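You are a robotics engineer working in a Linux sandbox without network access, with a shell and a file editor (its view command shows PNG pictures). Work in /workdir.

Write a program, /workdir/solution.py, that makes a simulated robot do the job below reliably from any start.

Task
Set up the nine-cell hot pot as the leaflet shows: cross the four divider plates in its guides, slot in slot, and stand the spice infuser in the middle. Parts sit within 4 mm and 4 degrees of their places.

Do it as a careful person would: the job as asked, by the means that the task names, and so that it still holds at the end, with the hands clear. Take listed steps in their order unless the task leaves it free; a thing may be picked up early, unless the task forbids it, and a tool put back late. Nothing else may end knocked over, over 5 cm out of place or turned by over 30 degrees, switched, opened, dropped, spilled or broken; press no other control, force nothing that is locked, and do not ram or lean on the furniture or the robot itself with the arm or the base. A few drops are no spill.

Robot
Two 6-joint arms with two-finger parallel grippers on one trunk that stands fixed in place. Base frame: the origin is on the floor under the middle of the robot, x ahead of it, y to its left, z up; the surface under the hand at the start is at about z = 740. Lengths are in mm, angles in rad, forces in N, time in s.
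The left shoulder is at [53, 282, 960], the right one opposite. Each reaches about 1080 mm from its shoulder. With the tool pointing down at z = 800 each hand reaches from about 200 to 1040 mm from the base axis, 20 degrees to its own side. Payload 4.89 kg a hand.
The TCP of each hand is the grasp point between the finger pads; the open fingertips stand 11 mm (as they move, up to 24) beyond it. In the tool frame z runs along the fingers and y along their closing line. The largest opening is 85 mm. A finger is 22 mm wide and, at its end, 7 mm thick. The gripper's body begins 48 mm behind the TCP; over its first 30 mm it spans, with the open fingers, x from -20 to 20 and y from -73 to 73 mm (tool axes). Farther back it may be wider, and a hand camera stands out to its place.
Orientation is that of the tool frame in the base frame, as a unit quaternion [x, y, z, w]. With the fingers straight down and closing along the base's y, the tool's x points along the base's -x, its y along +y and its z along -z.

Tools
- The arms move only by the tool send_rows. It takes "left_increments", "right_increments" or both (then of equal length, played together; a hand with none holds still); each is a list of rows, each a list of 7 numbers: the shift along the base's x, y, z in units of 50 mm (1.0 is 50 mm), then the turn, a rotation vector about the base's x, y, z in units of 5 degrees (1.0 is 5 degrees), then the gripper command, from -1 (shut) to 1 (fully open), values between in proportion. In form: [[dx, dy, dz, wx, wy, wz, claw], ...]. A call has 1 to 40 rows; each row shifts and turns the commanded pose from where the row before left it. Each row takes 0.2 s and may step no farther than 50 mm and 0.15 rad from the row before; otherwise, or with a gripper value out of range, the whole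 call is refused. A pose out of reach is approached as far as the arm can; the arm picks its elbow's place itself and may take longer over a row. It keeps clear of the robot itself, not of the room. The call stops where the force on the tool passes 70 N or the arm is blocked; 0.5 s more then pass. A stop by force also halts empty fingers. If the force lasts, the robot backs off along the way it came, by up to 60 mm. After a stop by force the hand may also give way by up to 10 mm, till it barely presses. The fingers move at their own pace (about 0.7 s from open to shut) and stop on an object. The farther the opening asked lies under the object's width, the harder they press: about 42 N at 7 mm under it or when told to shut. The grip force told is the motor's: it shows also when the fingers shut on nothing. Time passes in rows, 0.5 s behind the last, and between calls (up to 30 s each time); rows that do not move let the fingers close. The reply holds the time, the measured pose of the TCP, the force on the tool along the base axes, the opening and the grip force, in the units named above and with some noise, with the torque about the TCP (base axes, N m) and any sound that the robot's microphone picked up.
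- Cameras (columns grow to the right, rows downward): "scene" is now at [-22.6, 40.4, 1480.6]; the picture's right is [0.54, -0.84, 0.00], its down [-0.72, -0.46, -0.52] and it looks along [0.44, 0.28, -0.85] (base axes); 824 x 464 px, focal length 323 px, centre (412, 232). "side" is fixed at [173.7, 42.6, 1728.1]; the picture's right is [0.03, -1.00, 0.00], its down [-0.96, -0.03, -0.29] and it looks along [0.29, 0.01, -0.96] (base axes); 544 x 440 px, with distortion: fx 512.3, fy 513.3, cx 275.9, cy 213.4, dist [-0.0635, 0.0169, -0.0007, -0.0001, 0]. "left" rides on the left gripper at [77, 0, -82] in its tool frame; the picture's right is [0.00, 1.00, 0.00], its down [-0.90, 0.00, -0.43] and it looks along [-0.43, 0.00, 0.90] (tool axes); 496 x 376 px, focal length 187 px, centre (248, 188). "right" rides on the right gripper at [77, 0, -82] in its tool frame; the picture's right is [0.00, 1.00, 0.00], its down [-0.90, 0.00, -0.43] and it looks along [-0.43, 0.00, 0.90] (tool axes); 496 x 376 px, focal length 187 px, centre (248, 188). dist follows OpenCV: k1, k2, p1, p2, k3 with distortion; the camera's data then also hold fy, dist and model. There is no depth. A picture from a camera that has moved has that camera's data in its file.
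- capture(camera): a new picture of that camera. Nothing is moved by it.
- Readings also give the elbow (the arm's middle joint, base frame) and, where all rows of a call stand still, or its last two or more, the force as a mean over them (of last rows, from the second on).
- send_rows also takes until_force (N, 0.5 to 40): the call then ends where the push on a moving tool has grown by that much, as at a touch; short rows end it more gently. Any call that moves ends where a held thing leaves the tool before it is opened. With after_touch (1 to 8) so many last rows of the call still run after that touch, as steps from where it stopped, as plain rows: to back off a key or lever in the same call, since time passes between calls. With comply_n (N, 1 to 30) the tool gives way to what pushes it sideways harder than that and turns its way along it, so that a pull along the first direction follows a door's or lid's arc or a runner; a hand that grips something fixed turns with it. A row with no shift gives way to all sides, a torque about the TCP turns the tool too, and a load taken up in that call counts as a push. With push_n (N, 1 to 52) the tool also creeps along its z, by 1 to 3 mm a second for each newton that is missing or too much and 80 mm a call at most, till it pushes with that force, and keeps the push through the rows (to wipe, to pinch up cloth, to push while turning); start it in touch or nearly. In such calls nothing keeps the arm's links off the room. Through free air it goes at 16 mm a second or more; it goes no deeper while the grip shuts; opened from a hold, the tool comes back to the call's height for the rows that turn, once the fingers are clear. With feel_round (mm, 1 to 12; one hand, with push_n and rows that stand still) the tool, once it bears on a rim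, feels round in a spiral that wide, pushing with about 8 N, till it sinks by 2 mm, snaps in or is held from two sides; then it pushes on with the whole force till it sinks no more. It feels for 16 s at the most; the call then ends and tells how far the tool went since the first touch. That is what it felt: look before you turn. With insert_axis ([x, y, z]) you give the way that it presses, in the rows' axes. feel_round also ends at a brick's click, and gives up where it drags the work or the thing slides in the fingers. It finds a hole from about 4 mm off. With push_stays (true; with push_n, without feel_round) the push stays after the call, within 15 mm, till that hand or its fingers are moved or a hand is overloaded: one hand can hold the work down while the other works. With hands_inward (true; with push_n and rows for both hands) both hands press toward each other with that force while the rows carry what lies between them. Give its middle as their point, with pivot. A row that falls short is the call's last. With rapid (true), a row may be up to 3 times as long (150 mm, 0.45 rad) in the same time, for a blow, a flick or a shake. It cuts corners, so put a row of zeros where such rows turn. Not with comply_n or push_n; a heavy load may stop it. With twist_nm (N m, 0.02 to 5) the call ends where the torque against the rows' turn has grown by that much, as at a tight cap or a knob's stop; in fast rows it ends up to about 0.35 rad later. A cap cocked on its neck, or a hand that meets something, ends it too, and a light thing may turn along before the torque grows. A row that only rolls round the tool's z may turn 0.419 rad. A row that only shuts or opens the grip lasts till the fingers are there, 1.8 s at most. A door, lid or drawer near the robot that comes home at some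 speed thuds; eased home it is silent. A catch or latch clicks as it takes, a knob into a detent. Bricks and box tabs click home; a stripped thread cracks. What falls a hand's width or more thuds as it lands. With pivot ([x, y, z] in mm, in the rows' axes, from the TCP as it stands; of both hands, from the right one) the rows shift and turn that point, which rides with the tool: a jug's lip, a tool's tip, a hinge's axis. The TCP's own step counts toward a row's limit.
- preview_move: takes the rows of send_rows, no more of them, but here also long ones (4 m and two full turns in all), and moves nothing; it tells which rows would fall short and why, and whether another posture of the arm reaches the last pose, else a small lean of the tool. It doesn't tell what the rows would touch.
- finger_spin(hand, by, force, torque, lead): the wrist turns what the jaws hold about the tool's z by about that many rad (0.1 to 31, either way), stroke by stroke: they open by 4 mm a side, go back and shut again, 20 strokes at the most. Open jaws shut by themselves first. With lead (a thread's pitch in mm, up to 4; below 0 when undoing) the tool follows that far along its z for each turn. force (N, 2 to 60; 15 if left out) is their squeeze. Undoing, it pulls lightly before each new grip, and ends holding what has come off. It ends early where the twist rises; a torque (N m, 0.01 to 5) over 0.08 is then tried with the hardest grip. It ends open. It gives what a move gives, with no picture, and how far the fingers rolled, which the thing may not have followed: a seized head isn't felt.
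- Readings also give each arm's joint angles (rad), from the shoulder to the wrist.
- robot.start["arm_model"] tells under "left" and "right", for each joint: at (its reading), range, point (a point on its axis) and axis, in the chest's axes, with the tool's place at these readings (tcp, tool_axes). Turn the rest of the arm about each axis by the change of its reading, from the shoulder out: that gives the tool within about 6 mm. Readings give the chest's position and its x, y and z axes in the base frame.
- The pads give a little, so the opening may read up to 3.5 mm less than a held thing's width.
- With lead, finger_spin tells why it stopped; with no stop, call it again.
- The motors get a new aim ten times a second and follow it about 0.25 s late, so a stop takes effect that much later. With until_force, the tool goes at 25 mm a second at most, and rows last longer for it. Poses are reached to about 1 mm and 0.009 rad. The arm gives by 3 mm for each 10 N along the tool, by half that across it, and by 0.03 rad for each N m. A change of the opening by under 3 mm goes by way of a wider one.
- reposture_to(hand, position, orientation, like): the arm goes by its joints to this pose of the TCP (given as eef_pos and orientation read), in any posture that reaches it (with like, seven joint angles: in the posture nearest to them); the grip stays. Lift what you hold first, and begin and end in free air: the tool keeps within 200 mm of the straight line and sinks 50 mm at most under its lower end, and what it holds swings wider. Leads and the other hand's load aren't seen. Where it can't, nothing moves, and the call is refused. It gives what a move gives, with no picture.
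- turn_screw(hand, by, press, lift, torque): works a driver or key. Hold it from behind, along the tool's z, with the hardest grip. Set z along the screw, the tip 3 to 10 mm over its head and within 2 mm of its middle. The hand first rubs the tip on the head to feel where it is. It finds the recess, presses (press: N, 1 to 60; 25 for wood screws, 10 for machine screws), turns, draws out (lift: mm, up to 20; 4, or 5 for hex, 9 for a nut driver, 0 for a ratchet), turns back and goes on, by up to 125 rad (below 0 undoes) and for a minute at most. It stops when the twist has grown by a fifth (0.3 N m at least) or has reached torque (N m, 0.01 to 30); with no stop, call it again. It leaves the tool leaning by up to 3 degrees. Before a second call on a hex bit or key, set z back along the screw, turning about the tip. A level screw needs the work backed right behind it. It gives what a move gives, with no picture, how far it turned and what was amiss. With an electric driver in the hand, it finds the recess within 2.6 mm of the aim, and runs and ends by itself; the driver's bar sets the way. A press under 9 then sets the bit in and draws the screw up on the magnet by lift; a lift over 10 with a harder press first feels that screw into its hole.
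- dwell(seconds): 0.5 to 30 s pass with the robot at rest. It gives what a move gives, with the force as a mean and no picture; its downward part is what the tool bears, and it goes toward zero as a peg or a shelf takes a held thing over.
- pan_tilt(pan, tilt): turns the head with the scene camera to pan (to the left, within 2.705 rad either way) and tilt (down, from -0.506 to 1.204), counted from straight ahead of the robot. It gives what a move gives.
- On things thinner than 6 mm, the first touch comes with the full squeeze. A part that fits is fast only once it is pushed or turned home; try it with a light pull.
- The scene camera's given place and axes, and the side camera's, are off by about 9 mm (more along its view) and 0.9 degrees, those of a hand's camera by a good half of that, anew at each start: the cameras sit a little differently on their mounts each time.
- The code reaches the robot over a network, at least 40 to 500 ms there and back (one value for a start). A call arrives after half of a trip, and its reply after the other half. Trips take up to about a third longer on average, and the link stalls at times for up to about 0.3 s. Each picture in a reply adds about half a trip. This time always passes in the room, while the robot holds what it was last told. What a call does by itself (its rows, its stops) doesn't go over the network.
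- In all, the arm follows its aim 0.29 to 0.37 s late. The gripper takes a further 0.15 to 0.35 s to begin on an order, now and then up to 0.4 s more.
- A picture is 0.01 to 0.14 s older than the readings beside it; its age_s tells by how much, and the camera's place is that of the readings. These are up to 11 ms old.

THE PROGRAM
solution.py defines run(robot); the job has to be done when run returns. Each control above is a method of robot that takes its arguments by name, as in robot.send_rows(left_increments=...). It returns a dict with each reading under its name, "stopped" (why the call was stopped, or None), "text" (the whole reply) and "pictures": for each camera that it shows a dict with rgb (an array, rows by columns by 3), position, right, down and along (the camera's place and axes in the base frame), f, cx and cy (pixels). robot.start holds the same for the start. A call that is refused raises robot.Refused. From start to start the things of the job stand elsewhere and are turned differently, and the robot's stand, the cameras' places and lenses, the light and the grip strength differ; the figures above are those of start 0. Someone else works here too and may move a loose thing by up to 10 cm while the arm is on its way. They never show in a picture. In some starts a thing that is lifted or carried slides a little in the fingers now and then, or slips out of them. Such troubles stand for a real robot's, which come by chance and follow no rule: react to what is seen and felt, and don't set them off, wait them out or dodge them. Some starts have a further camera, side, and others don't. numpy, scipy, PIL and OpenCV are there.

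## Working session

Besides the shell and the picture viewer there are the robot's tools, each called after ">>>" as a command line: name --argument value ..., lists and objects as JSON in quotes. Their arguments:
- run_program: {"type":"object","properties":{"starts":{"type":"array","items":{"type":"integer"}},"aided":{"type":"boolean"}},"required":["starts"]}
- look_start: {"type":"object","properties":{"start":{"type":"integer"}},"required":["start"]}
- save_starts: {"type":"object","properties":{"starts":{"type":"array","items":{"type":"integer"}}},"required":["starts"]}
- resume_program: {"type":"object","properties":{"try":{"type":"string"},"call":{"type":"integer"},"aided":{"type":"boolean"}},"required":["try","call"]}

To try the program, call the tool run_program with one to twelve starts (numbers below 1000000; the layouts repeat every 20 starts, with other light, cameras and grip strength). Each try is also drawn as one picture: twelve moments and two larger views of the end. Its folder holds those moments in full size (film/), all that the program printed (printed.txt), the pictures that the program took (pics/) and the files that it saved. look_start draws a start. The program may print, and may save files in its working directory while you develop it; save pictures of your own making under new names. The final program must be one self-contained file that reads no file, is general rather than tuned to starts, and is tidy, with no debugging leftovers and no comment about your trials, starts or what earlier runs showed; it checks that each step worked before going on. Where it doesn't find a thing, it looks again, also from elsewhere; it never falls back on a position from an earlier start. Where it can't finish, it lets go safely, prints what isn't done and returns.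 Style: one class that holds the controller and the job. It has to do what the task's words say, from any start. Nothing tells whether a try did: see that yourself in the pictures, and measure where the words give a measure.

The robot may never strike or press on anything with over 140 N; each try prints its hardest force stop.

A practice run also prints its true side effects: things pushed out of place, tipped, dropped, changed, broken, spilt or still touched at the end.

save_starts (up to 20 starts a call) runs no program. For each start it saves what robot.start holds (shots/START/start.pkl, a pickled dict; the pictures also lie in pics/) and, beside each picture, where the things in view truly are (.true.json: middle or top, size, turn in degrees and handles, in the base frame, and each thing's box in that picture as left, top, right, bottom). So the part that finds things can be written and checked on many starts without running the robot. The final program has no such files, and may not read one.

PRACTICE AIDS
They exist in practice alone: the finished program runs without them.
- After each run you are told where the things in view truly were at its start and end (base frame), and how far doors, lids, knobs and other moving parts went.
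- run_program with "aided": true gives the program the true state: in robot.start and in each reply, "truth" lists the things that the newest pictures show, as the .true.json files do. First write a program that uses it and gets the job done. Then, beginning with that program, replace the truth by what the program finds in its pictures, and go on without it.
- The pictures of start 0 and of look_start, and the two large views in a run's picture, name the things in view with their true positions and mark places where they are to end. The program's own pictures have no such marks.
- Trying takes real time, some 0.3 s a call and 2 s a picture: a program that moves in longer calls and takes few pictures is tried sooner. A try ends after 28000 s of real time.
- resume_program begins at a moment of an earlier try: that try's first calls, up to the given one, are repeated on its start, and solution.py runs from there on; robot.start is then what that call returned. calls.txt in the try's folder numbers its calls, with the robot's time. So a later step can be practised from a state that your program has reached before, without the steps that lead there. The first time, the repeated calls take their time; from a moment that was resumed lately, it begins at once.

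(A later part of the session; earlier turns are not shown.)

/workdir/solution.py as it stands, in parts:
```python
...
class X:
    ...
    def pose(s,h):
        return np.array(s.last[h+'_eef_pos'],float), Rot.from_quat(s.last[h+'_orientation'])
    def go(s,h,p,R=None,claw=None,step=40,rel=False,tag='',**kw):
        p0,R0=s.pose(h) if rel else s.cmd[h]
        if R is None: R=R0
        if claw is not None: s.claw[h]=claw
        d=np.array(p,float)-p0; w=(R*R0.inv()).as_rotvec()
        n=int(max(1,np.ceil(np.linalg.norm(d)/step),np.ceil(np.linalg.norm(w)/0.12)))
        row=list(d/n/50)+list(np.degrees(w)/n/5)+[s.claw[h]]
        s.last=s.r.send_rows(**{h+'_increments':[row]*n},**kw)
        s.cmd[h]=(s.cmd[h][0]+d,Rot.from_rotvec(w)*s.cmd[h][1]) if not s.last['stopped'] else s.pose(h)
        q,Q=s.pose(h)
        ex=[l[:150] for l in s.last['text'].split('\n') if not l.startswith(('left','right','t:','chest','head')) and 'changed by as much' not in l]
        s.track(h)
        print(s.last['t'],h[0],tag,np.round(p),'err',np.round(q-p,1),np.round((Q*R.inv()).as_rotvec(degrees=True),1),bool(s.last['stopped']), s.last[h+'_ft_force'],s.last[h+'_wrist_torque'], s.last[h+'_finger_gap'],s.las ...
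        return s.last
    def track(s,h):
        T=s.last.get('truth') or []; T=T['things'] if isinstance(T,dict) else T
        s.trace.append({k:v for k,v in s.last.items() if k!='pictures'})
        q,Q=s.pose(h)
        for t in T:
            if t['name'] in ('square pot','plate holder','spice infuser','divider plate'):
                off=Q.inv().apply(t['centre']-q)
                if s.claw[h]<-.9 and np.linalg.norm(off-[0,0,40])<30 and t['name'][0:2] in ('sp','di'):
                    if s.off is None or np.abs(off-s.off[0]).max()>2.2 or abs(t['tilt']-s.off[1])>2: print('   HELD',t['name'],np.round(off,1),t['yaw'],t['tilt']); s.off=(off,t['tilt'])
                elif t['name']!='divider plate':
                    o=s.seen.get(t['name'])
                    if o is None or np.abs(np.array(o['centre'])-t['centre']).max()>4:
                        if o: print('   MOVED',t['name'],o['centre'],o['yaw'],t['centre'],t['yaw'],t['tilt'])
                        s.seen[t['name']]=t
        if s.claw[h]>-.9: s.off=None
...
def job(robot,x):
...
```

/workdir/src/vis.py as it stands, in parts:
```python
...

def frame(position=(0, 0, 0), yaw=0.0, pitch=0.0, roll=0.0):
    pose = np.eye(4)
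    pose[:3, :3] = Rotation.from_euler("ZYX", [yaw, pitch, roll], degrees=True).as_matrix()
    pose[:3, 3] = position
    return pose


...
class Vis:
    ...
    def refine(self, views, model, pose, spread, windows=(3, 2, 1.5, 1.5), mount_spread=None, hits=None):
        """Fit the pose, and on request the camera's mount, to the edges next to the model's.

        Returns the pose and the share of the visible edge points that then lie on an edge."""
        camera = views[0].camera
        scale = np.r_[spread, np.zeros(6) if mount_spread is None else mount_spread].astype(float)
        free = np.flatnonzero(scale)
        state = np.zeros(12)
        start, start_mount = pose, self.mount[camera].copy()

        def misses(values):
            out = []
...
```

```bash
cd /workdir && cat > src/core.py <<'EOF'
"""Set up the nine-cell hot pot: four crossed divider plates, then the spice infuser in the middle.

Poses are 4 x 4 matrices in the base frame, in mm; angles are in degrees. Things are found by
laying edge models of them over the pictures. One hand works while the other one's camera watches.
"""
from types import SimpleNamespace

import cv2
import numpy as np
from scipy.spatial.transform import Rotation

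TABLE = 740.0
RIM, FLOOR = 90.4, 4.0
PLATE_X, PLATE_Z = 118.5, 40.0
INFUSER_Z = 52.0
DOWN = np.diag([-1.0, 1.0, -1.0, 1.0])
OTHER = {"left": "right", "right": "left"}


def frame(position=(0, 0, 0), yaw=0.0, pitch=0.0, roll=0.0):
    pose = np.eye(4)
    pose[:3, :3] = Rotation.from_euler("ZYX", [yaw, pitch, roll], degrees=True).as_matrix()
    pose[:3, 3] = position
    return pose


def tool(position, yaw=0.0, lean=0.0):
    """A hand pose with the fingers down, or leaning towards yaw; the camera is on the side away from yaw."""
    return frame(position, yaw, -lean) @ DOWN


def sight(target, yaw, lean, distance):
    """The hand pose whose camera has the target in the middle of its free view."""
    return tool(target, yaw, lean) @ frame((.09 * distance - 77, 0, 82 - distance))


def raised(pose, height):
    return frame((0, 0, height)) @ pose


def nudge(steps):
    """Poses from rows of shift and rotation vector."""
    steps = np.asarray(steps, float)
    poses = np.tile(np.eye(4), steps.shape[:-1] + (1, 1))
    turns = Rotation.from_rotvec(steps[..., 3:].reshape(-1, 3), degrees=True).as_matrix()
    poses[..., :3, :3] = turns.reshape(steps.shape[:-1] + (3, 3))
    poses[..., :3, 3] = steps[..., :3]
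    return poses


def offset(origin, pose):
    """Shift and rotation vector of a pose in the axes of another."""
    local = np.linalg.inv(origin) @ pose
    return np.r_[local[:3, 3], Rotation.from_matrix(local[:3, :3]).as_rotvec(degrees=True)]


def yaw_of(pose):
    return np.degrees(np.arctan2(-pose[0, 1], pose[1, 1]))


def wrap(angle, period):
    return (angle + period / 2) % period - period / 2


def line(start, end, count):
    """Edge points are rows of position and tangent."""
    start, end = np.array(start, float), np.array(end, float)
    points = start + np.outer((np.arange(count) + .5) / count, end - start)
    return np.hstack([points, np.tile((end - start) / np.linalg.norm(end - start), (count, 1))])


def arc(centre, radius, count, sweep=360.0):
    angle = np.radians((np.arange(count) + .5) / count * sweep)
    cos, sin, zero = np.cos(angle), np.sin(angle), np.zeros(count)
    return np.hstack([centre + radius * np.c_[cos, sin, zero], np.sign(sweep) * np.c_[-sin, cos, zero]])


def moved(edges, pose):
    return np.hstack([edges[:, :3] @ pose[:3, :3].T + pose[:3, 3], edges[:, 3:] @ pose[:3, :3].T])


def pot_model(count):
    """A model maps camera positions in its own axes to edge points and their weights. The pot's is its flange."""
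    parts = []
    for half, radius, z in ((121.56, 21.75, RIM - .1), (135.0, 35.05, RIM + .5)):
        flat = half - radius
        side = np.vstack([line((half, -flat, z), (half, flat, z), count), arc((flat, flat, z), radius, count // 4, 90)])
        parts += [moved(side, frame(yaw=90 * k)) for k in range(4)]
    edges = np.vstack(parts)
    return lambda eye: (edges, np.ones(len(edges)))


def plate_model(slots, count, hole_points):
    """A 2 mm plate in the x-z plane with its slots opening towards z (slots = 1) or away from it (-1)."""
    x, z = PLATE_X, PLATE_Z
    corners = [(x, 6 - z), (x, z - 6), (x - 6, z), (45, z), (41.6, z - 6), (41.6, 0), (38.4, 0), (38.4, z - 6), (35, z)]
    corners += [(-a, b) for a, b in corners[::-1]] + [(6 - x, -z), (x - 6, -z)]
    parts = []
    for start, end in zip(corners, corners[1:] + corners[:1]):
        run, rise = np.abs(np.subtract(end, start))
        points = round(np.hypot(run * .6, rise) * count / (2 * z))
        parts += [line((*start, 0), (*end, 0), points)] if points else []
    outline = sum(map(len, parts))
    for along in (0, 16, -16, 64, -64, 80, -80, 96, -96) if hole_points else ():
        parts += [arc((along, up, 0), 2.5, hole_points, -360) for up in (-21, 0, 21)]
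    edges = moved(np.vstack(parts), frame(roll=90)).astype(np.float32)
    outward = np.cross(edges[:, 3:], [0, -1, 0]).astype(np.float32) * [1, 1, slots]
    edges *= [1, 1, slots] * 2
    rims = (np.arange(len(edges)) < outline) & (np.abs(np.abs(edges[:, 0]) - 40) > 2)
    strength = np.where(np.arange(len(edges)) < outline, 1, 3 / max(hole_points, 3))

    def model(eye):
        hidden = eye @ outward.T < (edges[:, :3] * outward).sum(1)
        face = np.minimum(1, 1.8 * np.abs(eye[:, 1:2]) / np.linalg.norm(eye, axis=1, keepdims=True))
        shown = np.repeat(edges[None], len(eye), 0)
        shown[..., 1] = hidden * np.sign(eye[:, 1:2])
        return shown, strength * np.where(rims & ~hidden, 1, face)
    return model


def infuser_model(count):
    """Rings (radius, z, the end from which all of it shows) and the outlines of body and knob, about z."""
    rings = ((32.7, 16, 1, count), (10.6, 51, 1, count // 2), (10.6, 30.5, 0, count // 2), (32, -52, -1, count))
    circles = np.vstack([arc((0, 0, z), radius, points) for radius, z, _, points in rings]).astype(np.float32)
    ends = np.concatenate([np.full(points, end) for _, _, end, points in rings])
    walls = [(32, z) for z in np.linspace(-46, 6, count // 4)] + [(10.6, z) for z in np.linspace(35, 47, count // 8)]
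    radius, height = np.array(walls * 2).T
    side = np.repeat([-1, 1], len(walls))

    def model(eye):
        reach = np.hypot(eye[:, :1], eye[:, 1:2]) + 1e-6
        angle = np.arctan2(eye[:, 1:2], eye[:, :1]) + side * np.arccos(np.minimum(radius / reach, 1))
        outline = np.zeros((len(eye), len(side), 6), np.float32)
        outline[..., 0], outline[..., 1] = radius * np.cos(angle), radius * np.sin(angle)
        outline[..., 2], outline[..., 5] = height, 1
        sideways = np.minimum(1, 1.5 * np.maximum(reach - radius, 0) / (np.abs(eye[:, 2:]) + 1))
        facing = eye[:, :2] @ circles[:, :2].T > (circles[:, :2] ** 2).sum(1)
        whole = (eye[:, 2:] - circles[:, 2]) * ends > 0
        edges = np.concatenate([np.broadcast_to(circles, (len(eye),) + circles.shape), outline], 1)
        return edges, np.hstack([np.where(whole, 1, .5 * facing), sideways])
    return model


def grid(low, high, step, turns=(np.eye(4),)):
    """Poses at every grid point between two corners, each with every one of the turns."""
    places = np.stack(np.meshgrid(*[np.arange(a, b + .01, step) for a, b in zip(low, high)]), -1).reshape(-1, 3)
    poses = np.repeat(np.array(turns, np.float32), len(places), 0)
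    poses[:, :3, 3] += np.tile(places, (len(turns), 1))
    return poses


def peaks(poses, scores, count, apart):
    """The best poses that differ from each other."""
    order = np.argsort(-scores)[:20000]
    kept = []
    while len(order) and len(kept) < count:
        kept.append(order[0])
        gaps = np.abs((poses[order, :3] - poses[order[0], :3]) * [100, 30, 30, 1]).max((1, 2))
        order = order[gaps > apart]
    return poses[kept].astype(float)


POT, ROUGH_POT = pot_model(16), pot_model(4)
PLATE = {slots: plate_model(slots, 12, 6) for slots in (1, -1)}
ROUGH_PLATE = plate_model(1, 5, 0)
INFUSER, ROUGH_INFUSER = infuser_model(32), infuser_model(16)


class HotPot:
    """The controller and the job. A step that fails its check raises RuntimeError."""

    def __init__(self, robot):
        self.robot = robot
        self.state = dict(robot.start)
        self.opening = {hand: self.gap(hand) for hand in OTHER}
        self.mount = {camera: np.zeros(6) for camera in ("left", "right", "scene")}
        self.random = np.random.default_rng(0)
        self.pot = self.rack = None

    # ---------------------------------------------------------------- arms

    def pose(self, hand):
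        pose = frame(self.state[hand + "_eef_pos"])
        pose[:3, :3] = Rotation.from_quat(self.state[hand + "_orientation"]).as_matrix()
        return pose

    def gap(self, hand):
        return self.state[hand + "_finger_gap"]

    def wrench(self, hand):
        return np.r_[self.state[hand + "_ft_force"], self.state[hand + "_wrist_torque"]]

    def send(self, hand, steps, **options):
        claw = float(np.clip(self.opening[hand] / 42.5 - 1, -1, 1))
        rows = [(np.asarray(step) / ([50] * 3 + [5] * 3)).tolist() + [claw] for step in steps]
        for first in range(0, len(rows), 40):
            self.state.update(self.robot.send_rows(**{hand + "_increments": rows[first:first + 40]}, **options))
            if self.state["stopped"]:
                return False
        return True

    def move(self, hand, goal, pace=45.0, rest=2, touch=None):
        """Go straight to the goal at no more than pace mm a row. False if a touch ended the move."""
        start = self.pose(hand)
        spin = yaw_of(goal) - yaw_of(start)
        if abs(start[2, 1]) > .9 or abs(goal[2, 1]) > .9:
            spin = 0.0
        tilt = Rotation.from_matrix((frame(yaw=-spin) @ goal @ start.T)[:3, :3] * 0
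                                    + frame(yaw=-spin)[:3, :3] @ goal[:3, :3] @ start[:3, :3].T).as_rotvec()
        shift = goal[:3, 3] - start[:3, 3]
        length = max(np.linalg.norm(shift) / pace, (abs(spin) + np.degrees(np.linalg.norm(tilt))) / 7.5)
        share = np.linspace(0, 1, int(length) + 2)
        if length > 2 and not touch:
            share = np.cumsum(np.r_[0, .3, .7, np.ones(int(length)), .7, .3]) / (int(length) + 2)
        turns = Rotation.from_euler("z", share[:, None] * spin, degrees=True) * Rotation.from_rotvec(np.outer(share, tilt))
        steps = np.c_[np.outer(np.diff(share), shift), (turns[1:] * turns[:-1].inv()).as_rotvec(degrees=True)]
        if touch:
            return self.send(hand, steps, until_force=touch)
        if not self.send(hand, np.vstack([steps, np.zeros((rest, 6))])):
            raise RuntimeError(f"the {hand} arm stopped: {self.state['stopped']}")
        return True

    def settle(self, hand, goal, within=.7):
        for _ in range(3):
            miss = offset(goal, self.pose(hand))
            if np.abs(miss[:3]).max() < within and np.abs(miss[3:]).max() < .4:
                break
            self.move(hand, goal, rest=1)

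    def grip(self, hand, opening):
        self.opening[hand] = opening
        self.send(hand, np.zeros((1, 6)))
        self.send(hand, np.zeros((2, 6)))

    def rise(self, hand, height, pace=30.0):
        pose = self.pose(hand)
        if pose[2, 3] < height - 2:
            self.move(hand, raised(pose, height - pose[2, 3]), pace, rest=0)

    def park(self, hand):
        side = 1 if hand == "left" else -1
        self.rise(hand, 1060)
        self.opening[hand] = 10
        self.move(hand, tool((520, 90 + 440 * side, 1100), -30 - 30 * side), rest=0)

    def watch(self, hand):
        """Take the post from which the hand's camera sees the other hand at work over the pot."""
        centre = self.pot[:3, 3]
        self.opening[hand] = 10
        self.rise(hand, 1000)
        if hand == "left":
            self.move(hand, tool(centre + (112, 112, 305), -135, 42))
        else:
            self.move(hand, tool(centre + (0, -190, 270), 90, 40))

    # ---------------------------------------------------------------- pictures

    def look(self, camera):
        """A new picture, with maps of edge direction (as doubled angles) at three degrees of blur."""
        picture = self.robot.capture(camera=camera)["pictures"][camera]
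        pose = frame(picture["position"])
        pose[:3, :3] = Rotation.from_matrix(np.array([picture[k] for k in ("right", "down", "along")]).T).as_matrix()
        image = cv2.GaussianBlur(picture["rgb"].astype(np.float32), (0, 0), .7)
        rows, cols = np.indices(image.shape[:2])
        clear = (rows > 2) & (cols > 2) & (rows < image.shape[0] - 3) & (cols < image.shape[1] - 3)
        if camera in OTHER:
            across, down = np.abs(cols - picture["cx"]) / picture["f"], (rows - picture["cy"]) / picture["f"]
            clear &= (down < .08) | (across > .19 + .0062 * self.gap(camera))
            clear &= down < .31 + .7 * np.maximum(0, across - .4 - .006 * self.gap(camera))
        gx, gy = cv2.Scharr(image, -1, 1, 0, scale=1 / 32), cv2.Scharr(image, -1, 0, 1, scale=1 / 32)
        field = np.dstack([(gx * gx - gy * gy).mean(2), (2 * gx * gy).mean(2)])
        slope = np.sqrt(np.linalg.norm(field, axis=2)) + 1e-6
        noise = np.percentile(slope[clear], 30)
        field *= (clear / slope / (cv2.GaussianBlur(slope, (0, 0), 2.0) + 2 * noise + .3))[..., None]
        fields = [field] + [cv2.GaussianBlur(field, (0, 0), blur) * gain for blur, gain in ((1.3, 1.35), (3.0, 2.3))]
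        return SimpleNamespace(camera=camera, pose=pose, focal=picture["f"], image=image, clear=clear, noise=noise,
                               centre=np.float32([picture["cx"], picture["cy"]]) - .5,
                               fields=[np.dstack([f, clear, clear]).astype(np.float32) for f in fields])

    def project(self, view, model, poses, mount=None):
        """Pixels, directions in the picture and weights of a model's edge points at each of the poses."""
        eye = view.pose @ nudge(self.mount[view.camera] if mount is None else mount)
        seen = (np.linalg.inv(eye) @ poses).astype(np.float32)
        turn, shift = seen[:, :3, :3], seen[:, :3, 3:]
        edges, weight = model(-(turn * shift).sum(1))
        edges = np.swapaxes(edges, -1, -2).astype(np.float32)
        x, y, z = np.moveaxis(turn @ edges[..., :3, :] + shift, 1, 0)
        tx, ty, tz = np.moveaxis(turn @ edges[..., 3:, :], 1, 0)
        z = np.maximum(z, 1)
        x, y = x / z, y / z
        du, dv = tx - x * tz, ty - y * tz
        weight = weight * (z > 20) * np.minimum(1, 1.5 * np.hypot(du, dv))
        return x * view.focal + view.centre[0], y * view.focal + view.centre[1], du, dv, weight

    def support(self, views, model, poses, blur=0):
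        """How well the pictures' edges follow the model at each pose: about 0 for chance, 1 for a full match."""
        scores = []
        for first in range(0, len(poses), 1000):
            total = seen = 0
            for view in views:
                u, v, du, dv, weight = self.project(view, model, poses[first:first + 1000])
                found = cv2.remap(view.fields[blur], u, v, cv2.INTER_LINEAR)
                match = (found[..., 0] * (dv * dv - du * du) - found[..., 1] * 2 * du * dv) / (du * du + dv * dv + 1e-3)
                total = total + (weight * np.clip(match, -.5, 1.2)).sum(1)
                seen = seen + (weight * (.25 + .75 * found[..., 2])).sum(1) + .1 * u.shape[1]
            scores.append(total / seen)
        return np.concatenate(scores)

    def climb(self, views, model, poses, spread, blurs=(1, 1, 0, 0), tries=60):
        """Random local search from each pose, with the spread in the model's axes. Poses and scores, best first."""
        spread = np.array(spread, float)
        for blur in blurs:
            steps = self.random.normal(size=(len(poses), tries, 6)) * spread
            steps[:, 0] = 0
            trials = poses[:, None] @ nudge(steps)
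            scores = self.support(views, model, trials.reshape(-1, 4, 4), blur).reshape(len(poses), tries)
            poses = trials[np.arange(len(poses)), scores.argmax(1)]
            spread = spread * .65
        order = np.argsort(-scores.max(1))
        return poses[order], scores.max(1)[order]

    def search(self, views, model, poses, spread, blur=1, keep=10, rough=None):
        """Score many poses and climb from the best of them."""
        best = peaks(poses, self.support(views, rough or model, poses, blur), keep, 2.5 * max(spread[:3]))
        return self.climb(views, model, best, spread, (blur, 1, 0, 0))

    def edge_hits(self, view, model, pose, window):
        """For each model point the edge next to it: pixel, normal, trust, and the point's weight."""
        u, v, du, dv, weight = (np.ravel(a) for a in self.project(view, model, pose[None]))
        normal = np.c_[-dv, du] / (np.hypot(du, dv)[:, None] + 1e-6)
        along = np.arange(-window - .5, window + .51, .25)
        profile = 0
        for side in (-.8, 0, .8):
            us = u[:, None] + along * normal[:, :1] + side * normal[:, 1:]
            vs = v[:, None] + along * normal[:, 1:] - side * normal[:, :1]
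            profile = profile + cv2.remap(view.image, us.astype(np.float32), vs.astype(np.float32), cv2.INTER_CUBIC) / 3
        slope = np.sqrt(((profile[:, 4:] - profile[:, :-4]) ** 2).mean(2))
        along = along[2:-2]
        crest = np.zeros_like(slope)
        crest[:, 1:-1] = slope[:, 1:-1] * ((slope[:, 1:-1] >= slope[:, 2:]) & (slope[:, 1:-1] >= slope[:, :-2]))
        best = np.clip((crest * np.exp(-(along / window) ** 2)).argmax(1), 1, len(along) - 2)
        a, b, c = (slope[np.arange(len(best)), best + k] for k in (-1, 0, 1))
        shift = along[best] + .25 * np.clip(.5 * (a - c) / np.minimum(a - 2 * b + c, -1e-6), -1, 1)
        rows = np.clip(np.round(v), 0, view.clear.shape[0] - 1).astype(int)
        cols = np.clip(np.round(u), 0, view.clear.shape[1] - 1).astype(int)
        weight = weight * view.clear[rows, cols]
        trust = weight * (crest.max(1) > 0) * b ** 2 / (b ** 2 + (5 * view.noise + 1) ** 2)
        return np.c_[u, v] + shift[:, None] * normal, normal, trust, weight

    def refine(self, views, model, pose, spread, windows=(2.5, 1.5, 1.5), mount_spread=None, first_hits=None):
        """Fit the pose, and on request the camera's mount, to the edges next to the model's.

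        Returns the pose and the share of the model's visible points that then lie on an edge."""
        camera = views[0].camera
        scale = np.r_[spread, np.zeros(6) if mount_spread is None else mount_spread].astype(float)
        free = np.flatnonzero(scale)
        state, start, start_mount = np.zeros(12), pose, self.mount[camera].copy()

        def misses(values):
            mount = None if mount_spread is None else start_mount + values[6:]
            pixels = [np.vstack(self.project(view, model, (start @ nudge(values[:6]))[None], mount)[:2]).T for view in views]
            return np.concatenate([((at - hit[0]) * hit[1]).sum(1) for at, hit in zip(pixels, hits)])

        for window in windows:
            hits = first_hits if first_hits and window > 3 else [self.edge_hits(view, model, pose, window) for view in views]
            trust, miss = np.concatenate([hit[2] for hit in hits]), misses(state)
            slopes = np.array([(misses(state + .05 * np.eye(12)[k]) - miss) / .05 for k in free]).T
            step = np.zeros(len(free))
            for _ in range(6):
                weight = trust / (1 + ((miss + slopes @ step) / (.25 * window)) ** 2) / (.6 * window) ** 2
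                step = -np.linalg.solve(slopes.T @ (slopes * weight[:, None]) + np.diag(scale[free] ** -2),
                                        slopes.T @ (weight * miss) + state[free] / scale[free] ** 2)
            state[free] += step
            pose = start @ nudge(state[:6])
            self.mount[camera] = start_mount + state[6:]
        return pose, (trust * (np.abs(misses(state)) < .7)).sum() / (sum(hit[3].sum() for hit in hits) + 10)

    # ---------------------------------------------------------------- the pot

    def scene_view(self, pan=.2, tilt=1.0):
        self.state.update(self.robot.pan_tilt(pan=pan, tilt=tilt))
        return self.look("scene")

    def spot_pot(self):
        """Find the pot roughly with the head camera."""
        poses = grid((200, -450, TABLE), (800, 600, TABLE), 8, [frame(yaw=yaw) for yaw in range(-45, 45, 5)])
        for pan, tilt in ((.2, 1.0), (.6, .9), (-.3, .9), (.1, .7)):
            view = self.scene_view(pan, tilt)
            found, scores = self.search([view], POT, poses, (4, 4, 3, 0, 0, 2), 2, 16, ROUGH_POT)
            if scores[0] > .6:
                self.pot = frame((*found[0][:2, 3], TABLE), wrap(yaw_of(found[0]), 90))
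                return view
        raise RuntimeError("the pot was not found")

    def calibrate(self, views, pot_spread, mount_spread):
        """Fit the pot in each view by itself, then one pot and one camera mount to all those edges."""
        self.mount[views[0].camera] = np.zeros(6)
        poses = self.pot @ grid((-36, -36, -8), (36, 36, 8), 4, [frame(yaw=yaw) for yaw in (-2, 0, 2)])
        hits = []
        for view in views:
            pose = self.search([view], POT, poses, (2, 2, 2, .5, .5, .7))[0][0]
            hits.append(self.edge_hits(view, POT, self.refine([view], POT, pose, (10, 10, 10, 1, 1, 2))[0], 1.5))
        return self.refine(views, POT, self.pot, pot_spread, (12, 6, 4, 2, 1.5, 1.5), mount_spread, hits)

    def calibrate_hand(self, hand):
        angles = {"right": ((0, 0), (45, -25), (90, 0), (-70, 28)), "left": ((0, 0), (-45, -25), (-90, 0))}[hand]
        self.opening[hand] = 10
        views = []
        for yaw, lean in angles:
            self.move(hand, sight(self.pot[:3, 3] + (0, 0, RIM), yaw, lean, 260))
            views.append(self.look(hand))
        if hand == "left":
            self.watch(hand)
            views.append(self.look(hand))
        pot, share = self.calibrate(views, (20, 20, .7, 0, 0, 5), (6, 6, 6, .6, .6, .6))
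        if share < .68:
            raise RuntimeError(f"the {hand} camera's views of the pot do not agree")
        self.pot = pot

    def survey(self):
        """Find the pot and learn how each camera sits on its mount."""
        self.park("left")
        self.park("right")
        scene = self.spot_pot()
        self.calibrate_hand("right")
        self.calibrate([scene], np.zeros(6), (8, 8, 8, .8, .8, .8))
        self.park("right")
        self.calibrate_hand("left")

    def track_pot(self, views):
        """Measure the pot anew. True if it is still about where it was."""
        pot, share = self.refine(views, POT, self.pot, (3, 3, 0, 0, 0, 1))
        if share < .6:
            poses = self.pot @ grid((-130, -130, 0), (130, 130, 0), 6, [frame(yaw=yaw) for yaw in range(-45, 45, 4)])
            pot = self.search(views, POT, poses, (3, 3, 0, 0, 0, 1.5), 2, 16, ROUGH_POT)[0][0]
            pot, share = self.refine(views, POT, pot, (3, 3, 0, 0, 0, 1))
            if share < .5:
                raise RuntimeError("the pot is not in view")
        change = offset(self.pot, pot)
        self.pot = pot
        return np.abs(change).max() < 5

    # ---------------------------------------------------------------- the plates

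    def place_of(self, index):
        """Where a plate belongs: the first two run front to back with their slots up, the others across them."""
        return self.pot @ frame(yaw=90 * (index // 2)) @ frame((0, 40 - 80 * (index % 2), FLOOR + PLATE_Z))

    def find_plate(self, slots):
        centre = self.pot[:3, 3] + (0, -240, 52) if self.rack is None else self.rack[:3, 3]
        yaw = 0 if self.rack is None else yaw_of(self.rack)
        views = [self.look("left")]
        for turn, lean, distance in ((-75, 32, 280), (0, 3, 290)):
            self.move("right", sight(centre, yaw + turn, lean, distance))
            views.append(self.look("right"))
        return self.locate_plate(views, centre, slots), views

    def locate_plate(self, views, centre, slots):
        raise NotImplementedError

    def pick_plate(self, slots):
        """Pinch a loose plate at the middle of its upper edge and lift it clear. Returns its pose in the hand."""
        self.opening["right"] = 22
        plate, views = self.find_plate(slots)
        self.rack = plate
        grasp = plate @ frame((0, 0, PLATE_Z - 12)) @ DOWN
        self.move("right", grasp @ frame((20, 0, -65)))
        near = self.look("right")
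        plate, share = self.refine(views[1:] + [near], PLATE[slots], plate, (2, 2, .5, 1.5, .3, 1))
        grasp = plate @ frame((0, 0, PLATE_Z - 12)) @ DOWN
        self.move("right", grasp @ frame((0, 0, -42)))
        if not self.move("right", grasp, 5, touch=6):
            raise RuntimeError("the fingers met something beside the plate")
        self.settle("right", grasp)
        hold = np.linalg.inv(self.pose("right")) @ plate
        self.grip("right", 0)
        self.check_hold("right", 1, 4)
        self.move("right", grasp @ frame((0, 0, -35)), 8, rest=0)
        self.rise("right", self.pot[2, 3] + RIM + 96, 18)
        self.check_hold("right", 1, 4)
        return frame((hold[0, 3], 0, hold[2, 3])) @ DOWN

    def check_hold(self, hand, least, most):
        if not least < self.gap(hand) < most:
            raise RuntimeError(f"the {hand} hand does not hold the part")

    def inspect_plate(self, view, hold, slots):
        """See how the plate sits in the fingers now."""
        hand = self.pose("right")
        poses = hand @ hold @ grid((-20, 0, -24), (20, 0, 16), 2, [frame(pitch=pitch) for pitch in range(-10, 11)])
        found, scores = self.search([view], PLATE[slots], poses, (1, 0, 1, 0, .5, 0))
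        plate, share = self.refine([view], PLATE[slots], found[0], (3, 0, 3, 0, 2, 0), (2, 1.5, 1.2))
        return np.linalg.inv(hand) @ plate

    def feed(self, hand, hold, place):
        """Lower the held plate into its guides in small steps, giving way to what it touches. True at the floor."""
        release = np.linalg.inv(hold)
        self.move(hand, raised(place, 90) @ release, 12)
        self.settle(hand, raised(place, 90) @ release, .5)
        self.send(hand, np.zeros((4, 6)))
        tare = self.wrench(hand)
        shift, push, stuck = np.zeros(6), 0.0, 0
        for _ in range(90):
            height = offset(place, self.pose(hand) @ hold)[2]
            entering = height > 76
            step = 1.3 if entering else 2.0 if height < 6 else 3.0
            if entering and push > 1.8:
                step = -.7
            self.move(hand, place @ nudge(shift + (0, 0, height - step, 0, 0, 0)) @ release, rest=0)
            self.check_hold(hand, 1, 4)
            force, torque = (self.wrench(hand) - tare).reshape(2, 3) @ place[:3, :3]
            push = force[2]
            self.note_feed(height, shift, force, torque)
            if entering and abs(torque[1]) > .09:
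                shift[0] += .6 * np.sign(torque[1])
            shift[:2] += np.clip(.15 * (force[:2] - np.clip(force[:2], -1.2, 1.2)), -.6, .6)
            shift[5] += np.clip(1.0 * (torque[2] - np.clip(torque[2], -.08, .08)), -.2, .2)
            if push > 9:
                return height < 6
        return False

    def note_feed(self, *values):
        pass

    def set_plate(self, index):
        slots = 1 if index < 2 else -1
        hold = self.pick_plate(slots)
        for _ in range(5):
            self.move("right", raised(self.place_of(index), 114) @ np.linalg.inv(hold), 25)
            self.check_hold("right", 1, 4)
            side = self.look("left")
            if not self.track_pot([self.look("right")]):
                continue
            hold = self.inspect_plate(side, hold, slots)
            if self.feed("right", hold, self.place_of(index)):
                break
            self.rise("right", self.pot[2, 3] + RIM + 96, 6)
        else:
            raise RuntimeError("the plate did not go into its guides")
        self.move("right", raised(self.pose("right"), 1.5), rest=0)
        self.grip("right", 22)
        self.rise("right", 900, 15)
        self.move("right", sight(self.pot[:3, 3] + (0, 0, RIM), yaw_of(self.place_of(index)), 0, 240))
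        views = [self.look("right"), self.look("left")]
        self.track_pot(views[:1])

    # ---------------------------------------------------------------- the infuser

    def set_infuser(self):
        self.park("left")
        self.park("right")
        scene = self.scene_view()
        poses = grid((200, -200, TABLE + INFUSER_Z), (750, 650, TABLE + INFUSER_Z), 4)
        infuser = self.search([scene], INFUSER, poses, (2, 2, 0, 0, 0, 0))[0][0]
        self.watch("right")
        self.opening["left"] = 50
        self.move("left", sight(infuser[:3, 3], 0, 0, 230))
        poses = infuser @ grid((-130, -130, 0), (130, 130, 0), 3)
        infuser = self.search([self.look("left")], INFUSER, poses, (2, 2, 0, 0, 0, 0))[0][0]
        for _ in range(3):
            self.move("left", tool(infuser[:3, 3] + (-20, 0, INFUSER_Z + 45)))
            view = self.look("left")
            poses = infuser @ grid((-130, -130, 0), (130, 130, 0), 2)
            seen = self.search([view], INFUSER, poses, (1, 1, 0, 0, 0, 0))[0][0]
            seen = self.refine([view], INFUSER, seen, (3, 3, 0, 0, 0, 0))[0]
            stayed = np.abs(offset(infuser, seen)[:2]).max() < 8
            infuser = seen
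            if stayed:
                break
        grasp = tool(infuser[:3, 3] + (0, 0, INFUSER_Z))
        self.move("left", raised(grasp, 28))
        if not self.move("left", grasp, 5, touch=6):
            raise RuntimeError("the fingers met something beside the knob")
        self.settle("left", grasp)
        hold = np.linalg.inv(self.pose("left")) @ infuser
        self.grip("left", 0)
        self.check_hold("left", 18, 25)
        self.rise("left", self.pot[2, 3] + RIM + 2 * INFUSER_Z + 22, 18)
        place = frame(self.pot[:3, 3] + (0, 0, FLOOR + INFUSER_Z))
        self.move("left", raised(place, 108) @ np.linalg.inv(hold), 25)
        self.check_hold("left", 18, 25)
        views = [self.look("left"), self.look("right")]
        self.track_pot(views[:1])
        held = self.climb(views, INFUSER, np.repeat((self.pose("left") @ hold)[None], 6, 0), (3, 1, 5, 1, 3, 0), (2, 1, 1, 0, 0))[0][0]
        held = self.refine(views, INFUSER, held, (3, 1, 3, .7, 2, 0))[0]
        release = np.linalg.inv(held) @ self.pose("left")
        place = frame(self.pot[:3, 3] + (0, 0, FLOOR + INFUSER_Z))
        self.move("left", raised(place, 88) @ release, 12)
        self.settle("left", raised(place, 88) @ release)
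        if self.move("left", raised(place, 16) @ release, 5, touch=4):
            self.settle("left", raised(place, 16) @ release, .5)
            self.move("left", raised(place, -8) @ release, 1.5, touch=3)
        self.grip("left", 50)
        self.rise("left", 900, 15)
        self.move("left", sight(self.pot[:3, 3] + (0, 0, RIM), 0, 0, 240))
        views = [self.look("left"), self.look("right")]

    # ---------------------------------------------------------------- the job

    def work(self):
        self.survey()
        for index in range(4):
            for _ in range(2):
                try:
                    self.set_plate(index)
                    break
                except RuntimeError as setback:
                    print(setback)
                    self.grip("right", 22)
                    self.rise("right", 960)
        self.set_infuser()


def run(robot):
    HotPot(robot).work()
EOF
python - <<'EOF'
s=open('/workdir/src/core.py').read()
s=s.replace("""Rotation.from_matrix((frame(yaw=-spin) @ goal @ start.T)[:3, :3] * 0
                                    + frame(yaw=-spin)[:3, :3] @ goal[:3, :3] @ start[:3, :3].T).as_rotvec()""","""Rotation.from_matrix(frame(yaw=-spin)[:3, :3] @ goal[:3, :3] @ start[:3, :3].T).as_rotvec()""")
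open('/workdir/src/core.py','w').write(s)
EOF
cat > src/debug.py <<'EOF'


# ---- development recorder (not part of the final program)
import pickle, sys, traceback
np.set_printoptions(suppress=True, precision=2, linewidth=200)
class Rec:
    def __init__(s, robot):
        s.r = robot; s.start = robot.start; s.Refused = robot.Refused; s.calls = []; s.truth = robot.start.get('truth'); s.t = 0
        s.f = open('notes.txt', 'w')
    def note(s, *a):
        print('%3d %.1f' % (len(s.calls), s.t), *a, file=s.f, flush=True)
    def __getattr__(s, name):
        def call(**kw):
            stack = [f.name for f in traceback.extract_stack()[:-1] if f.name not in ('run', 'work', 'send', '<module>', 'call', 'traced')]
            r = getattr(s.r, name)(**kw)
            s.t = r.get('t', s.t)
            if 'truth' in r: s.truth = r['truth']
            s.calls.append(dict(name=name, kw=kw, reply=r, stack=stack, mount={k: v.copy() for k, v in s.job.mount.items()}, pot=s.job.pot))
            if r.get('stopped') and 'as much as was asked' not in r['stopped']: s.note('STOP', stack[-3:], r['stopped'][:120])
            if 'heard' in r['text']: s.note('HEARD', [l for l in r['text'].split('\n') if 'heard' in l])
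            if name == 'capture': s.note('pic', kw['camera'], '/'.join(stack[-3:-1]))
            return r
        return call
    def things(s, name):
        t = s.truth or []; t = t['things'] if isinstance(t, dict) else t
        return [a for a in t if a['name'] == name]
class Dev(HotPot):
    def note_feed(self, height, shift, force, torque):
        self.robot.note('feed %.1f' % height, shift[[0, 1, 5]], 'F', force.round(1), 'T', torque)
    def locate_plate(self, views, centre, slots):
        c = self.pot[:3, 3]
        pl = sorted([t for t in self.robot.things('divider plate') if np.hypot(*(np.array(t['centre']) - c)[:2]) > 100], key=lambda t: (t['tilt'] > 90, -t['centre'][1]))
        return frame(pl[0]['centre'], wrap(pl[0]['yaw'], 180))
def brief(x):
    if isinstance(x, np.ndarray) and x.shape == (4, 4): return 'P' + str(np.r_[x[:3, 3], Rotation.from_matrix(x[:3, :3]).as_euler('ZYX', degrees=True)].round(1))
    if isinstance(x, np.ndarray) and x.ndim == 3: return brief(x[0]) if len(x) else '[]'
    if isinstance(x, np.ndarray): return str(x[:4])
    if isinstance(x, (tuple, list)): return '(' + ' '.join(map(brief, x[:6])) + ')'
    if isinstance(x, SimpleNamespace): return getattr(x, 'camera', 'ns')
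    if isinstance(x, (float, np.floating)): return '%.2f' % x
    return str(x)
def trace(name):
    f = getattr(Dev, name)
    def traced(self, *a, **k):
        up = sys._getframe(1).f_code.co_name
        try: r = f(self, *a, **k)
        except RuntimeError as e:
            self.robot.note('RAISE', name, e); raise
        if up not in ('calibrate',): self.robot.note(up + '>' + name, brief(r))
        return r
    setattr(Dev, name, traced)
for _n in TRACED: trace(_n)
def run(robot):
    rec = Rec(robot); job = Dev(rec); rec.job = job
    try: job.work()
    except RuntimeError as e: print('GAVE UP', e)
    finally:
        pickle.dump(dict(calls=rec.calls, start=robot.start), open('log.pkl', 'wb'))
EOF
cat > build.py <<'EOF'
import sys
core=open('src/core.py').read()
if len(sys.argv)>1 and sys.argv[1]=='final': open('solution.py','w').write(core)
else:
    extra=''.join(open(f'src/{n}.py').read() for n in sys.argv[1:])
    import re
    skip='__init__ pose gap wrench send move settle grip rise park watch look project support climb edge_hits place_of check_hold note_feed work scene_view'.split()
    names=[n for n in re.findall(r'\n    def (\w+)\(self',core) if n not in skip]
    open('solution.py','w').write(core+'\nTRACED=%r\n'%names+open('src/debug.py').read()+extra)
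EOF
python build.py && python -c "import solution"
```

```text
(no output)
```

>>> run_program --starts '[13,14,15,16]' --aided true

```text
start 13: the program ran to its end; ended at 495 s after 324 calls; force stops 0; side effects: none; picture: runs/008_start13/film.png
truly, at the start (base frame, mm): square pot middle [438.0, 258.0, 785.0], turned -90.0 degrees; divider plate middle [476.0, 51.0, 792.0], turned -4.0 degrees; divider plate middle [473.0, 15.0, 792.0], turned -4.0 degrees; divider plate middle [470.0, -21.0, 792.0], turned -4.0 degrees; divider plate middle [467.0, -57.0, 792.0], turned -4.0 degrees; spice infuser middle [380.0, 476.0, 792.0], turned 166.0 degrees; plate holder middle [472.0, -2.0, 758.0], turned -94.0 degrees; test key middle [492.0, -390.0, 811.0], slid to -0.0 (shut 0.0, open 3.0); leaflet middle [731.0, 124.0, 873.0], turned -83.0 degrees
truly, at the end (base frame, mm): square pot middle [438.0, 258.0, 785.0], turned -90.0 degrees; divider plate middle [438.0, 299.0, 784.0], turned 0.0 degrees; divider plate middle [438.0, 219.0, 784.0], turned 0.0 degrees; divider plate middle [398.0, 258.0, 784.0], turned 90.0 degrees; divider plate middle [478.0, 259.0, 784.0], turned 90.0 degrees; spice infuser middle [437.0, 258.0, 796.0], turned 166.0 degrees; plate holder middle [472.0, -2.0, 758.0], turned -94.0 degrees; leaflet middle [731.0, 124.0, 873.0], turned -83.0 degrees
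truly, parts that move: test key slides from 0 (shut) to 3 (open) mm: -0 at the start, -0 to -0 on the way, -0 at the end

start 14: the program ran to its end; ended at 457 s after 330 calls; force stops 0; side effects: none; picture: runs/008_start14/film.png
truly, at the start (base frame, mm): square pot middle [382.0, 243.0, 785.0], turned -95.0 degrees; divider plate middle [347.0, 0.0, 792.0], turned -16.0 degrees; divider plate middle [337.0, -35.0, 792.0], turned -16.0 degrees; divider plate middle [327.0, -69.0, 792.0], turned -16.0 degrees; divider plate middle [318.0, -104.0, 792.0], turned -16.0 degrees; spice infuser middle [476.0, 446.0, 792.0], turned 97.0 degrees; plate holder middle [333.0, -51.0, 758.0], turned -106.0 degrees; leaflet middle [679.0, 159.0, 873.0], turned -95.0 degrees; test key middle [442.0, -440.0, 811.0], slid to -0.0 (shut 0.0, open 3.0)
truly, at the end (base frame, mm): square pot middle [382.0, 243.0, 785.0], turned -95.0 degrees; divider plate middle [385.0, 282.0, 784.0], turned -5.0 degrees; divider plate middle [378.0, 202.0, 784.0], turned -5.0 degrees; divider plate middle [342.0, 247.0, 784.0], turned 85.0 degrees; divider plate middle [422.0, 239.0, 784.0], turned 85.0 degrees; spice infuser middle [383.0, 240.0, 796.0], turned 96.0 degrees; plate holder middle [332.0, -52.0, 758.0], turned -106.0 degrees; leaflet middle [679.0, 159.0, 873.0], turned -95.0 degrees
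truly, parts that move: test key slides from 0 (shut) to 3 (open) mm: -0 at the start, -0 to -0 on the way, -0 at the end

start 15: the program ran to its end; ended at 417 s after 323 calls; force stops 0; side effects: none; picture: runs/008_start15/film.png
truly, at the start (base frame, mm): square pot middle [387.0, 189.0, 785.0], turned 172.0 degrees; divider plate middle [477.0, -43.0, 792.0], turned 3.0 degrees; divider plate middle [478.0, -79.0, 792.0], turned 3.0 degrees; divider plate middle [480.0, -115.0, 792.0], turned 3.0 degrees; divider plate middle [482.0, -151.0, 792.0], turned 3.0 degrees; spice infuser middle [384.0, 403.0, 792.0], turned -71.0 degrees; leaflet middle [726.0, 157.0, 873.0], turned -92.0 degrees; plate holder middle [479.0, -96.0, 758.0], turned -87.0 degrees; test key middle [442.0, -490.0, 811.0], slid to -0.0 (shut 0.0, open 3.0)
truly, at the end (base frame, mm): square pot middle [387.0, 189.0, 785.0], turned 172.0 degrees; divider plate middle [393.0, 228.0, 784.0], turned -8.0 degrees; divider plate middle [381.0, 149.0, 784.0], turned -8.0 degrees; divider plate middle [348.0, 195.0, 784.0], turned 81.0 degrees; divider plate middle [426.0, 183.0, 784.0], turned 82.0 degrees; spice infuser middle [386.0, 190.0, 796.0], turned -67.0 degrees; plate holder middle [479.0, -100.0, 758.0], turned -88.0 degrees; leaflet middle [726.0, 157.0, 873.0], turned -92.0 degrees
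truly, parts that move: test key slides from 0 (shut) to 3 (open) mm: -0 at the start, -0 to -0 on the way, -0 at the end

start 16: the program ran to its end; ended at 427 s after 316 calls; force stops 0; side effects: none; picture: runs/008_start16/film.png
truly, at the start (base frame, mm): square pot middle [447.0, 175.0, 785.0], turned -84.0 degrees; divider plate middle [483.0, -71.0, 792.0], turned -7.0 degrees; divider plate middle [479.0, -107.0, 792.0], turned -7.0 degrees; divider plate middle [475.0, -143.0, 792.0], turned -7.0 degrees; divider plate middle [471.0, -179.0, 792.0], turned -7.0 degrees; spice infuser middle [419.0, 387.0, 792.0], turned 61.0 degrees; leaflet middle [762.0, 122.0, 873.0], turned -94.0 degrees; test key middle [492.0, -490.0, 811.0], slid to -0.0 (shut 0.0, open 3.0); plate holder middle [477.0, -124.0, 758.0], turned -97.0 degrees; leaflet middle [835.0, -520.0, 873.0], turned -90.0 degrees
truly, at the end (base frame, mm): square pot middle [447.0, 175.0, 785.0], turned -84.0 degrees; divider plate middle [443.0, 214.0, 784.0], turned 6.0 degrees; divider plate middle [451.0, 135.0, 784.0], turned 6.0 degrees; divider plate middle [407.0, 171.0, 784.0], turned 96.0 degrees; divider plate middle [486.0, 178.0, 784.0], turned 96.0 degrees; spice infuser middle [420.0, 389.0, 792.0], turned 63.0 degrees; plate holder middle [477.0, -127.0, 758.0], turned -97.0 degrees; leaflet middle [762.0, 122.0, 873.0], turned -94.0 degrees
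truly, parts that move: test key slides from 0 (shut) to 3 (open) mm: -0 at the start, -0 to -0 on the way, -0 at the end
GAVE UP the left arm stopped: stopped in row 9 (left hand): the held thing left the tool; the commanded pose is now the measured one
```

```bash
cd /workdir && grep -v " pic " runs/008_start14/notes.txt | cut -c1-170 | awk 'NR<=62' ; grep -v " pic " runs/008_start14/notes.txt | cut -c1-170 | tail -14
```

```text
  4 6.7 spot_pot>search (P[386.3 230.8 729.7  -5.    0.    0. ] [0.85 0.79 0.78 0.75])
  4 6.7 survey>spot_pot scene
 12 26.8 calibrate_hand>calibrate (P[382.3 243.  740.1  -5.2   0.    0. ] 0.85)
 12 26.8 survey>calibrate_hand None
 12 26.8 survey>calibrate (P[382.3 243.  740.1  -5.2   0.    0. ] 0.80)
 22 49.4 calibrate_hand>calibrate (P[383.5 242.7 739.1  -5.1   0.    0. ] 0.82)
 22 49.4 survey>calibrate_hand None
 22 49.4 work>survey None
 27 60.0 find_plate>locate_plate P[347.   0. 792. -16.   0.   0.]
 27 60.0 pick_plate>find_plate (P[347.   0. 792. -16.   0.   0.] (left right right))
 29 62.9 pick_plate>refine (P[346.3   0.7 792.1 -15.5   0.1   0.8] 0.70)
 36 75.1 set_plate>pick_plate P[ -0.3   0.   28.5 180.    0.  180. ]
 39 79.3 track_pot>refine (P[383.2 241.8 739.1  -5.3   0.    0. ] 0.45)
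 39 79.3 track_pot>search (P[381.5 242.8 739.1  -5.2   0.    0. ] [0.87 0.87 0.7  0.65])
 39 79.3 track_pot>refine (P[381.6 242.  739.1  -5.2   0.    0. ] 0.64)
 39 79.3 set_plate>track_pot True
 39 79.3 inspect_plate>search (P[390.  280.3 898.8  -5.3   0.1  -0.3] [0.34 0.34 0.34 0.34])
 39 79.3 inspect_plate>refine (P[389.9 280.3 899.4  -5.3   0.2  -0.3] 0.42)
 39 79.3 set_plate>inspect_plate P[ -2.4  -0.   27.7 180.   -0.2 180. ]
 44 87.5 feed 90.1 [0. 0. 0.] F [-0.9 -0.2 -0.9] T [-0.02 -0.03 -0.03]
 45 88.4 feed 89.0 [0. 0. 0.] F [-0.5 -0.2  0.1] T [-0.01 -0.03 -0.03]
 46 89.4 feed 86.9 [0. 0. 0.] F [ 0.   0.  -0.9] T [-0.    0.02 -0.03]
 47 90.3 feed 86.2 [0. 0. 0.] F [-0.5  0.4  0. ] T [-0.03  0.03 -0.03]
 48 91.5 feed 86.4 [0. 0. 0.] F [-0.2 -0.8 -1.2] T [ 0.04  0.01 -0.01]
 49 92.4 feed 84.6 [0. 0. 0.] F [-0.6 -0.5 -0.6] T [-0.02 -0.    0.  ]
 50 93.4 feed 82.4 [0. 0. 0.] F [1.6 0.2 1.1] T [-0.01  0.03  0.02]
 51 94.5 feed 82.0 [0.06 0.   0.  ] F [ 1.1 -0.4  3.1] T [-0.04  0.29 -0.01]
 52 95.4 feed 80.9 [0.66 0.   0.  ] F [ 1.2 -1.   2. ] T [-0.03  0.28  0.01]
 53 96.4 feed 80.9 [1.26 0.   0.  ] F [ 0.3 -0.3 -0.8] T [-0.01  0.03 -0.05]
 54 97.3 feed 80.9 [1.26 0.   0.  ] F [-0.6 -0.1 -0.5] T [-0.05 -0.   -0.06]
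 55 98.3 feed 79.7 [1.26 0.   0.  ] F [-0.5 -1.  -0.4] T [-0.03  0.03 -0.01]
 56 99.3 feed 78.4 [1.26 0.   0.  ] F [ 1.4  0.3 -0.7] T [-0.04 -0.01  0.01]
 57 100.2 feed 77.6 [1.28 0.   0.  ] F [-0.9 -0.5 -1.4] T [-0.01  0.03 -0.01]
 58 101.2 feed 75.9 [1.28 0.   0.  ] F [-0.1 -0.8 -0.4] T [-0.02 -0.05 -0.03]
 59 102.2 feed 72.7 [1.28 0.   0.  ] F [ 0.9 -0.7 -0.2] T [-0.02 -0.03 -0.06]
 60 103.1 feed 70.3 [1.28 0.   0.  ] F [-0.1 -1.  -1.5] T [-0.01 -0.01 -0.01]
 61 104.1 feed 66.0 [1.28 0.   0.  ] F [-0.1 -0.  -0.9] T [-0.05 -0.01 -0.02]
 62 105.0 feed 63.3 [1.28 0.   0.  ] F [ 0.  -1.1 -1.1] T [-0.    0.03  0.  ]
 63 106.0 feed 60.3 [1.28 0.   0.  ] F [ 0.7  1.2 -1.1] T [0.09 0.03 0.  ]
 64 107.0 feed 57.4 [1.28 0.   0.  ] F [-1.1 -1.2 -0.5] T [-0.02  0.02 -0.03]
 65 107.9 feed 54.6 [ 1.28 -0.    0.  ] F [ 0.6  0.5 -0.7] T [ 0.03 -0.12 -0.14]
 66 108.9 feed 52.1 [ 1.28 -0.   -0.06] F [ 3.1 -0.4 -0.6] T [-0.01 -0.05 -0.1 ]
 67 109.9 feed 50.0 [ 1.56 -0.   -0.08] F [ 0.6 -0.3 -0.9] T [-0.06 -0.12  0.06]
 68 110.9 feed 46.2 [ 1.56 -0.   -0.08] F [-1.1  2.4 -0.7] T [ 0.02 -0.01  0.11]
 69 111.9 feed 43.2 [ 1.56  0.18 -0.05] F [ 0.4  1.2 -0.8] T [ 0.07 -0.07  0.17]
 70 112.8 feed 40.5 [1.56 0.19 0.04] F [-0.3  1.7 -0.5] T [0.07 0.04 0.08]
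 71 113.8 feed 37.6 [1.56 0.26 0.04] F [-0.2  3.6  0.1] T [ 0.12 -0.04  0.04]
 72 114.8 feed 34.8 [1.56 0.62 0.04] F [ 0.2  1.2 -1.9] T [0.08 0.03 0.  ]
 73 115.7 feed 31.7 [1.56 0.62 0.04] F [ 0.4  0.6 -0.2] T [ 0.02  0.   -0.02]
 74 116.7 feed 27.9 [1.56 0.62 0.04] F [-0.5  2.4  0.2] T [ 0.11  0.03 -0.19]
 75 117.7 feed 25.3 [ 1.56  0.8  -0.07] F [ 0.1  0.6 -1.4] T [ 0.01  0.01 -0.06]
 76 118.6 feed 22.1 [ 1.56  0.8  -0.07] F [-0.6 -1.4 -0.6] T [-0.01  0.01 -0.05]
 77 119.6 feed 19.4 [ 1.56  0.77 -0.07] F [ 1.2 -0.6 -1.3] T [ 0.01 -0.03 -0.03]
 78 120.5 feed 16.8 [ 1.56  0.77 -0.07] F [-1.2 -0.4 -0.5] T [-0.03 -0.03 -0.04]
 79 121.5 feed 13.2 [ 1.56  0.77 -0.07] F [-0.2 -1.2 -0.9] T [-0.08  0.04  0.11]
 80 122.5 feed 10.1 [ 1.56  0.77 -0.04] F [-0.6 -0.1  0. ] T [ 0.01  0.01 -0.01]
 81 123.4 feed 7.2 [ 1.56  0.77 -0.04] F [ 0.1  0.1 -0.7] T [-0.04 -0.03  0.01]
 82 124.4 feed 4.3 [ 1.56  0.77 -0.04] F [-0.8 -0.7 -0.1] T [-0.01 -0.1  -0.01]
 83 125.4 feed 1.4 [ 1.56  0.77 -0.04] F [-0.4  0.8  1. ] T [-0.02 -0.26 -0.07]
 84 126.3 feed 0.8 [ 1.56  0.77 -0.04] F [ 2.3 -0.9  6.3] T [-0.01 -0.02  0.04]
 85 127.4 feed 0.8 [ 1.73  0.77 -0.04] F [-1.5 -0.8 13.1] T [-0.14 -0.12 -0.02]
 85 127.4 set_plate>feed True
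289 386.4 set_plate>feed True
296 395.1 track_pot>refine (P[382.2 243.8 739.1  -5.5   0.    0. ] 0.55)
296 395.1 track_pot>search (P[381.5 242.8 739.1  -5.2   0.    0. ] [0.74 0.74 0.64 0.62])
296 395.1 track_pot>refine (P[382.2 243.8 739.1  -5.5   0.    0. ] 0.57)
296 395.1 set_plate>track_pot True
296 395.1 work>set_plate None
302 408.9 set_infuser>search (P[475.6 448.3 792.    0.    0.    0. ] [0.76 0.76 0.76 0.36])
305 418.5 set_infuser>search (P[478.2 446.  792.    0.    0.    0. ] [0.88 0.88 0.83 0.3 ])
307 420.5 set_infuser>search (P[478.6 446.4 792.    0.    0.    0. ] [0.59 0.59 0.59 0.59])
307 420.5 set_infuser>refine (P[478.9 446.3 792.    0.    0.    0. ] 0.54)
316 435.3 track_pot>refine (P[383.6 243.2 739.1  -5.    0.    0. ] 0.83)
316 435.3 set_infuser>track_pot True
316 435.3 set_infuser>refine (P[379.2 244.5 903.1   0.1   2.7   1.9] 0.46)
330 456.7 work>set_infuser None
```

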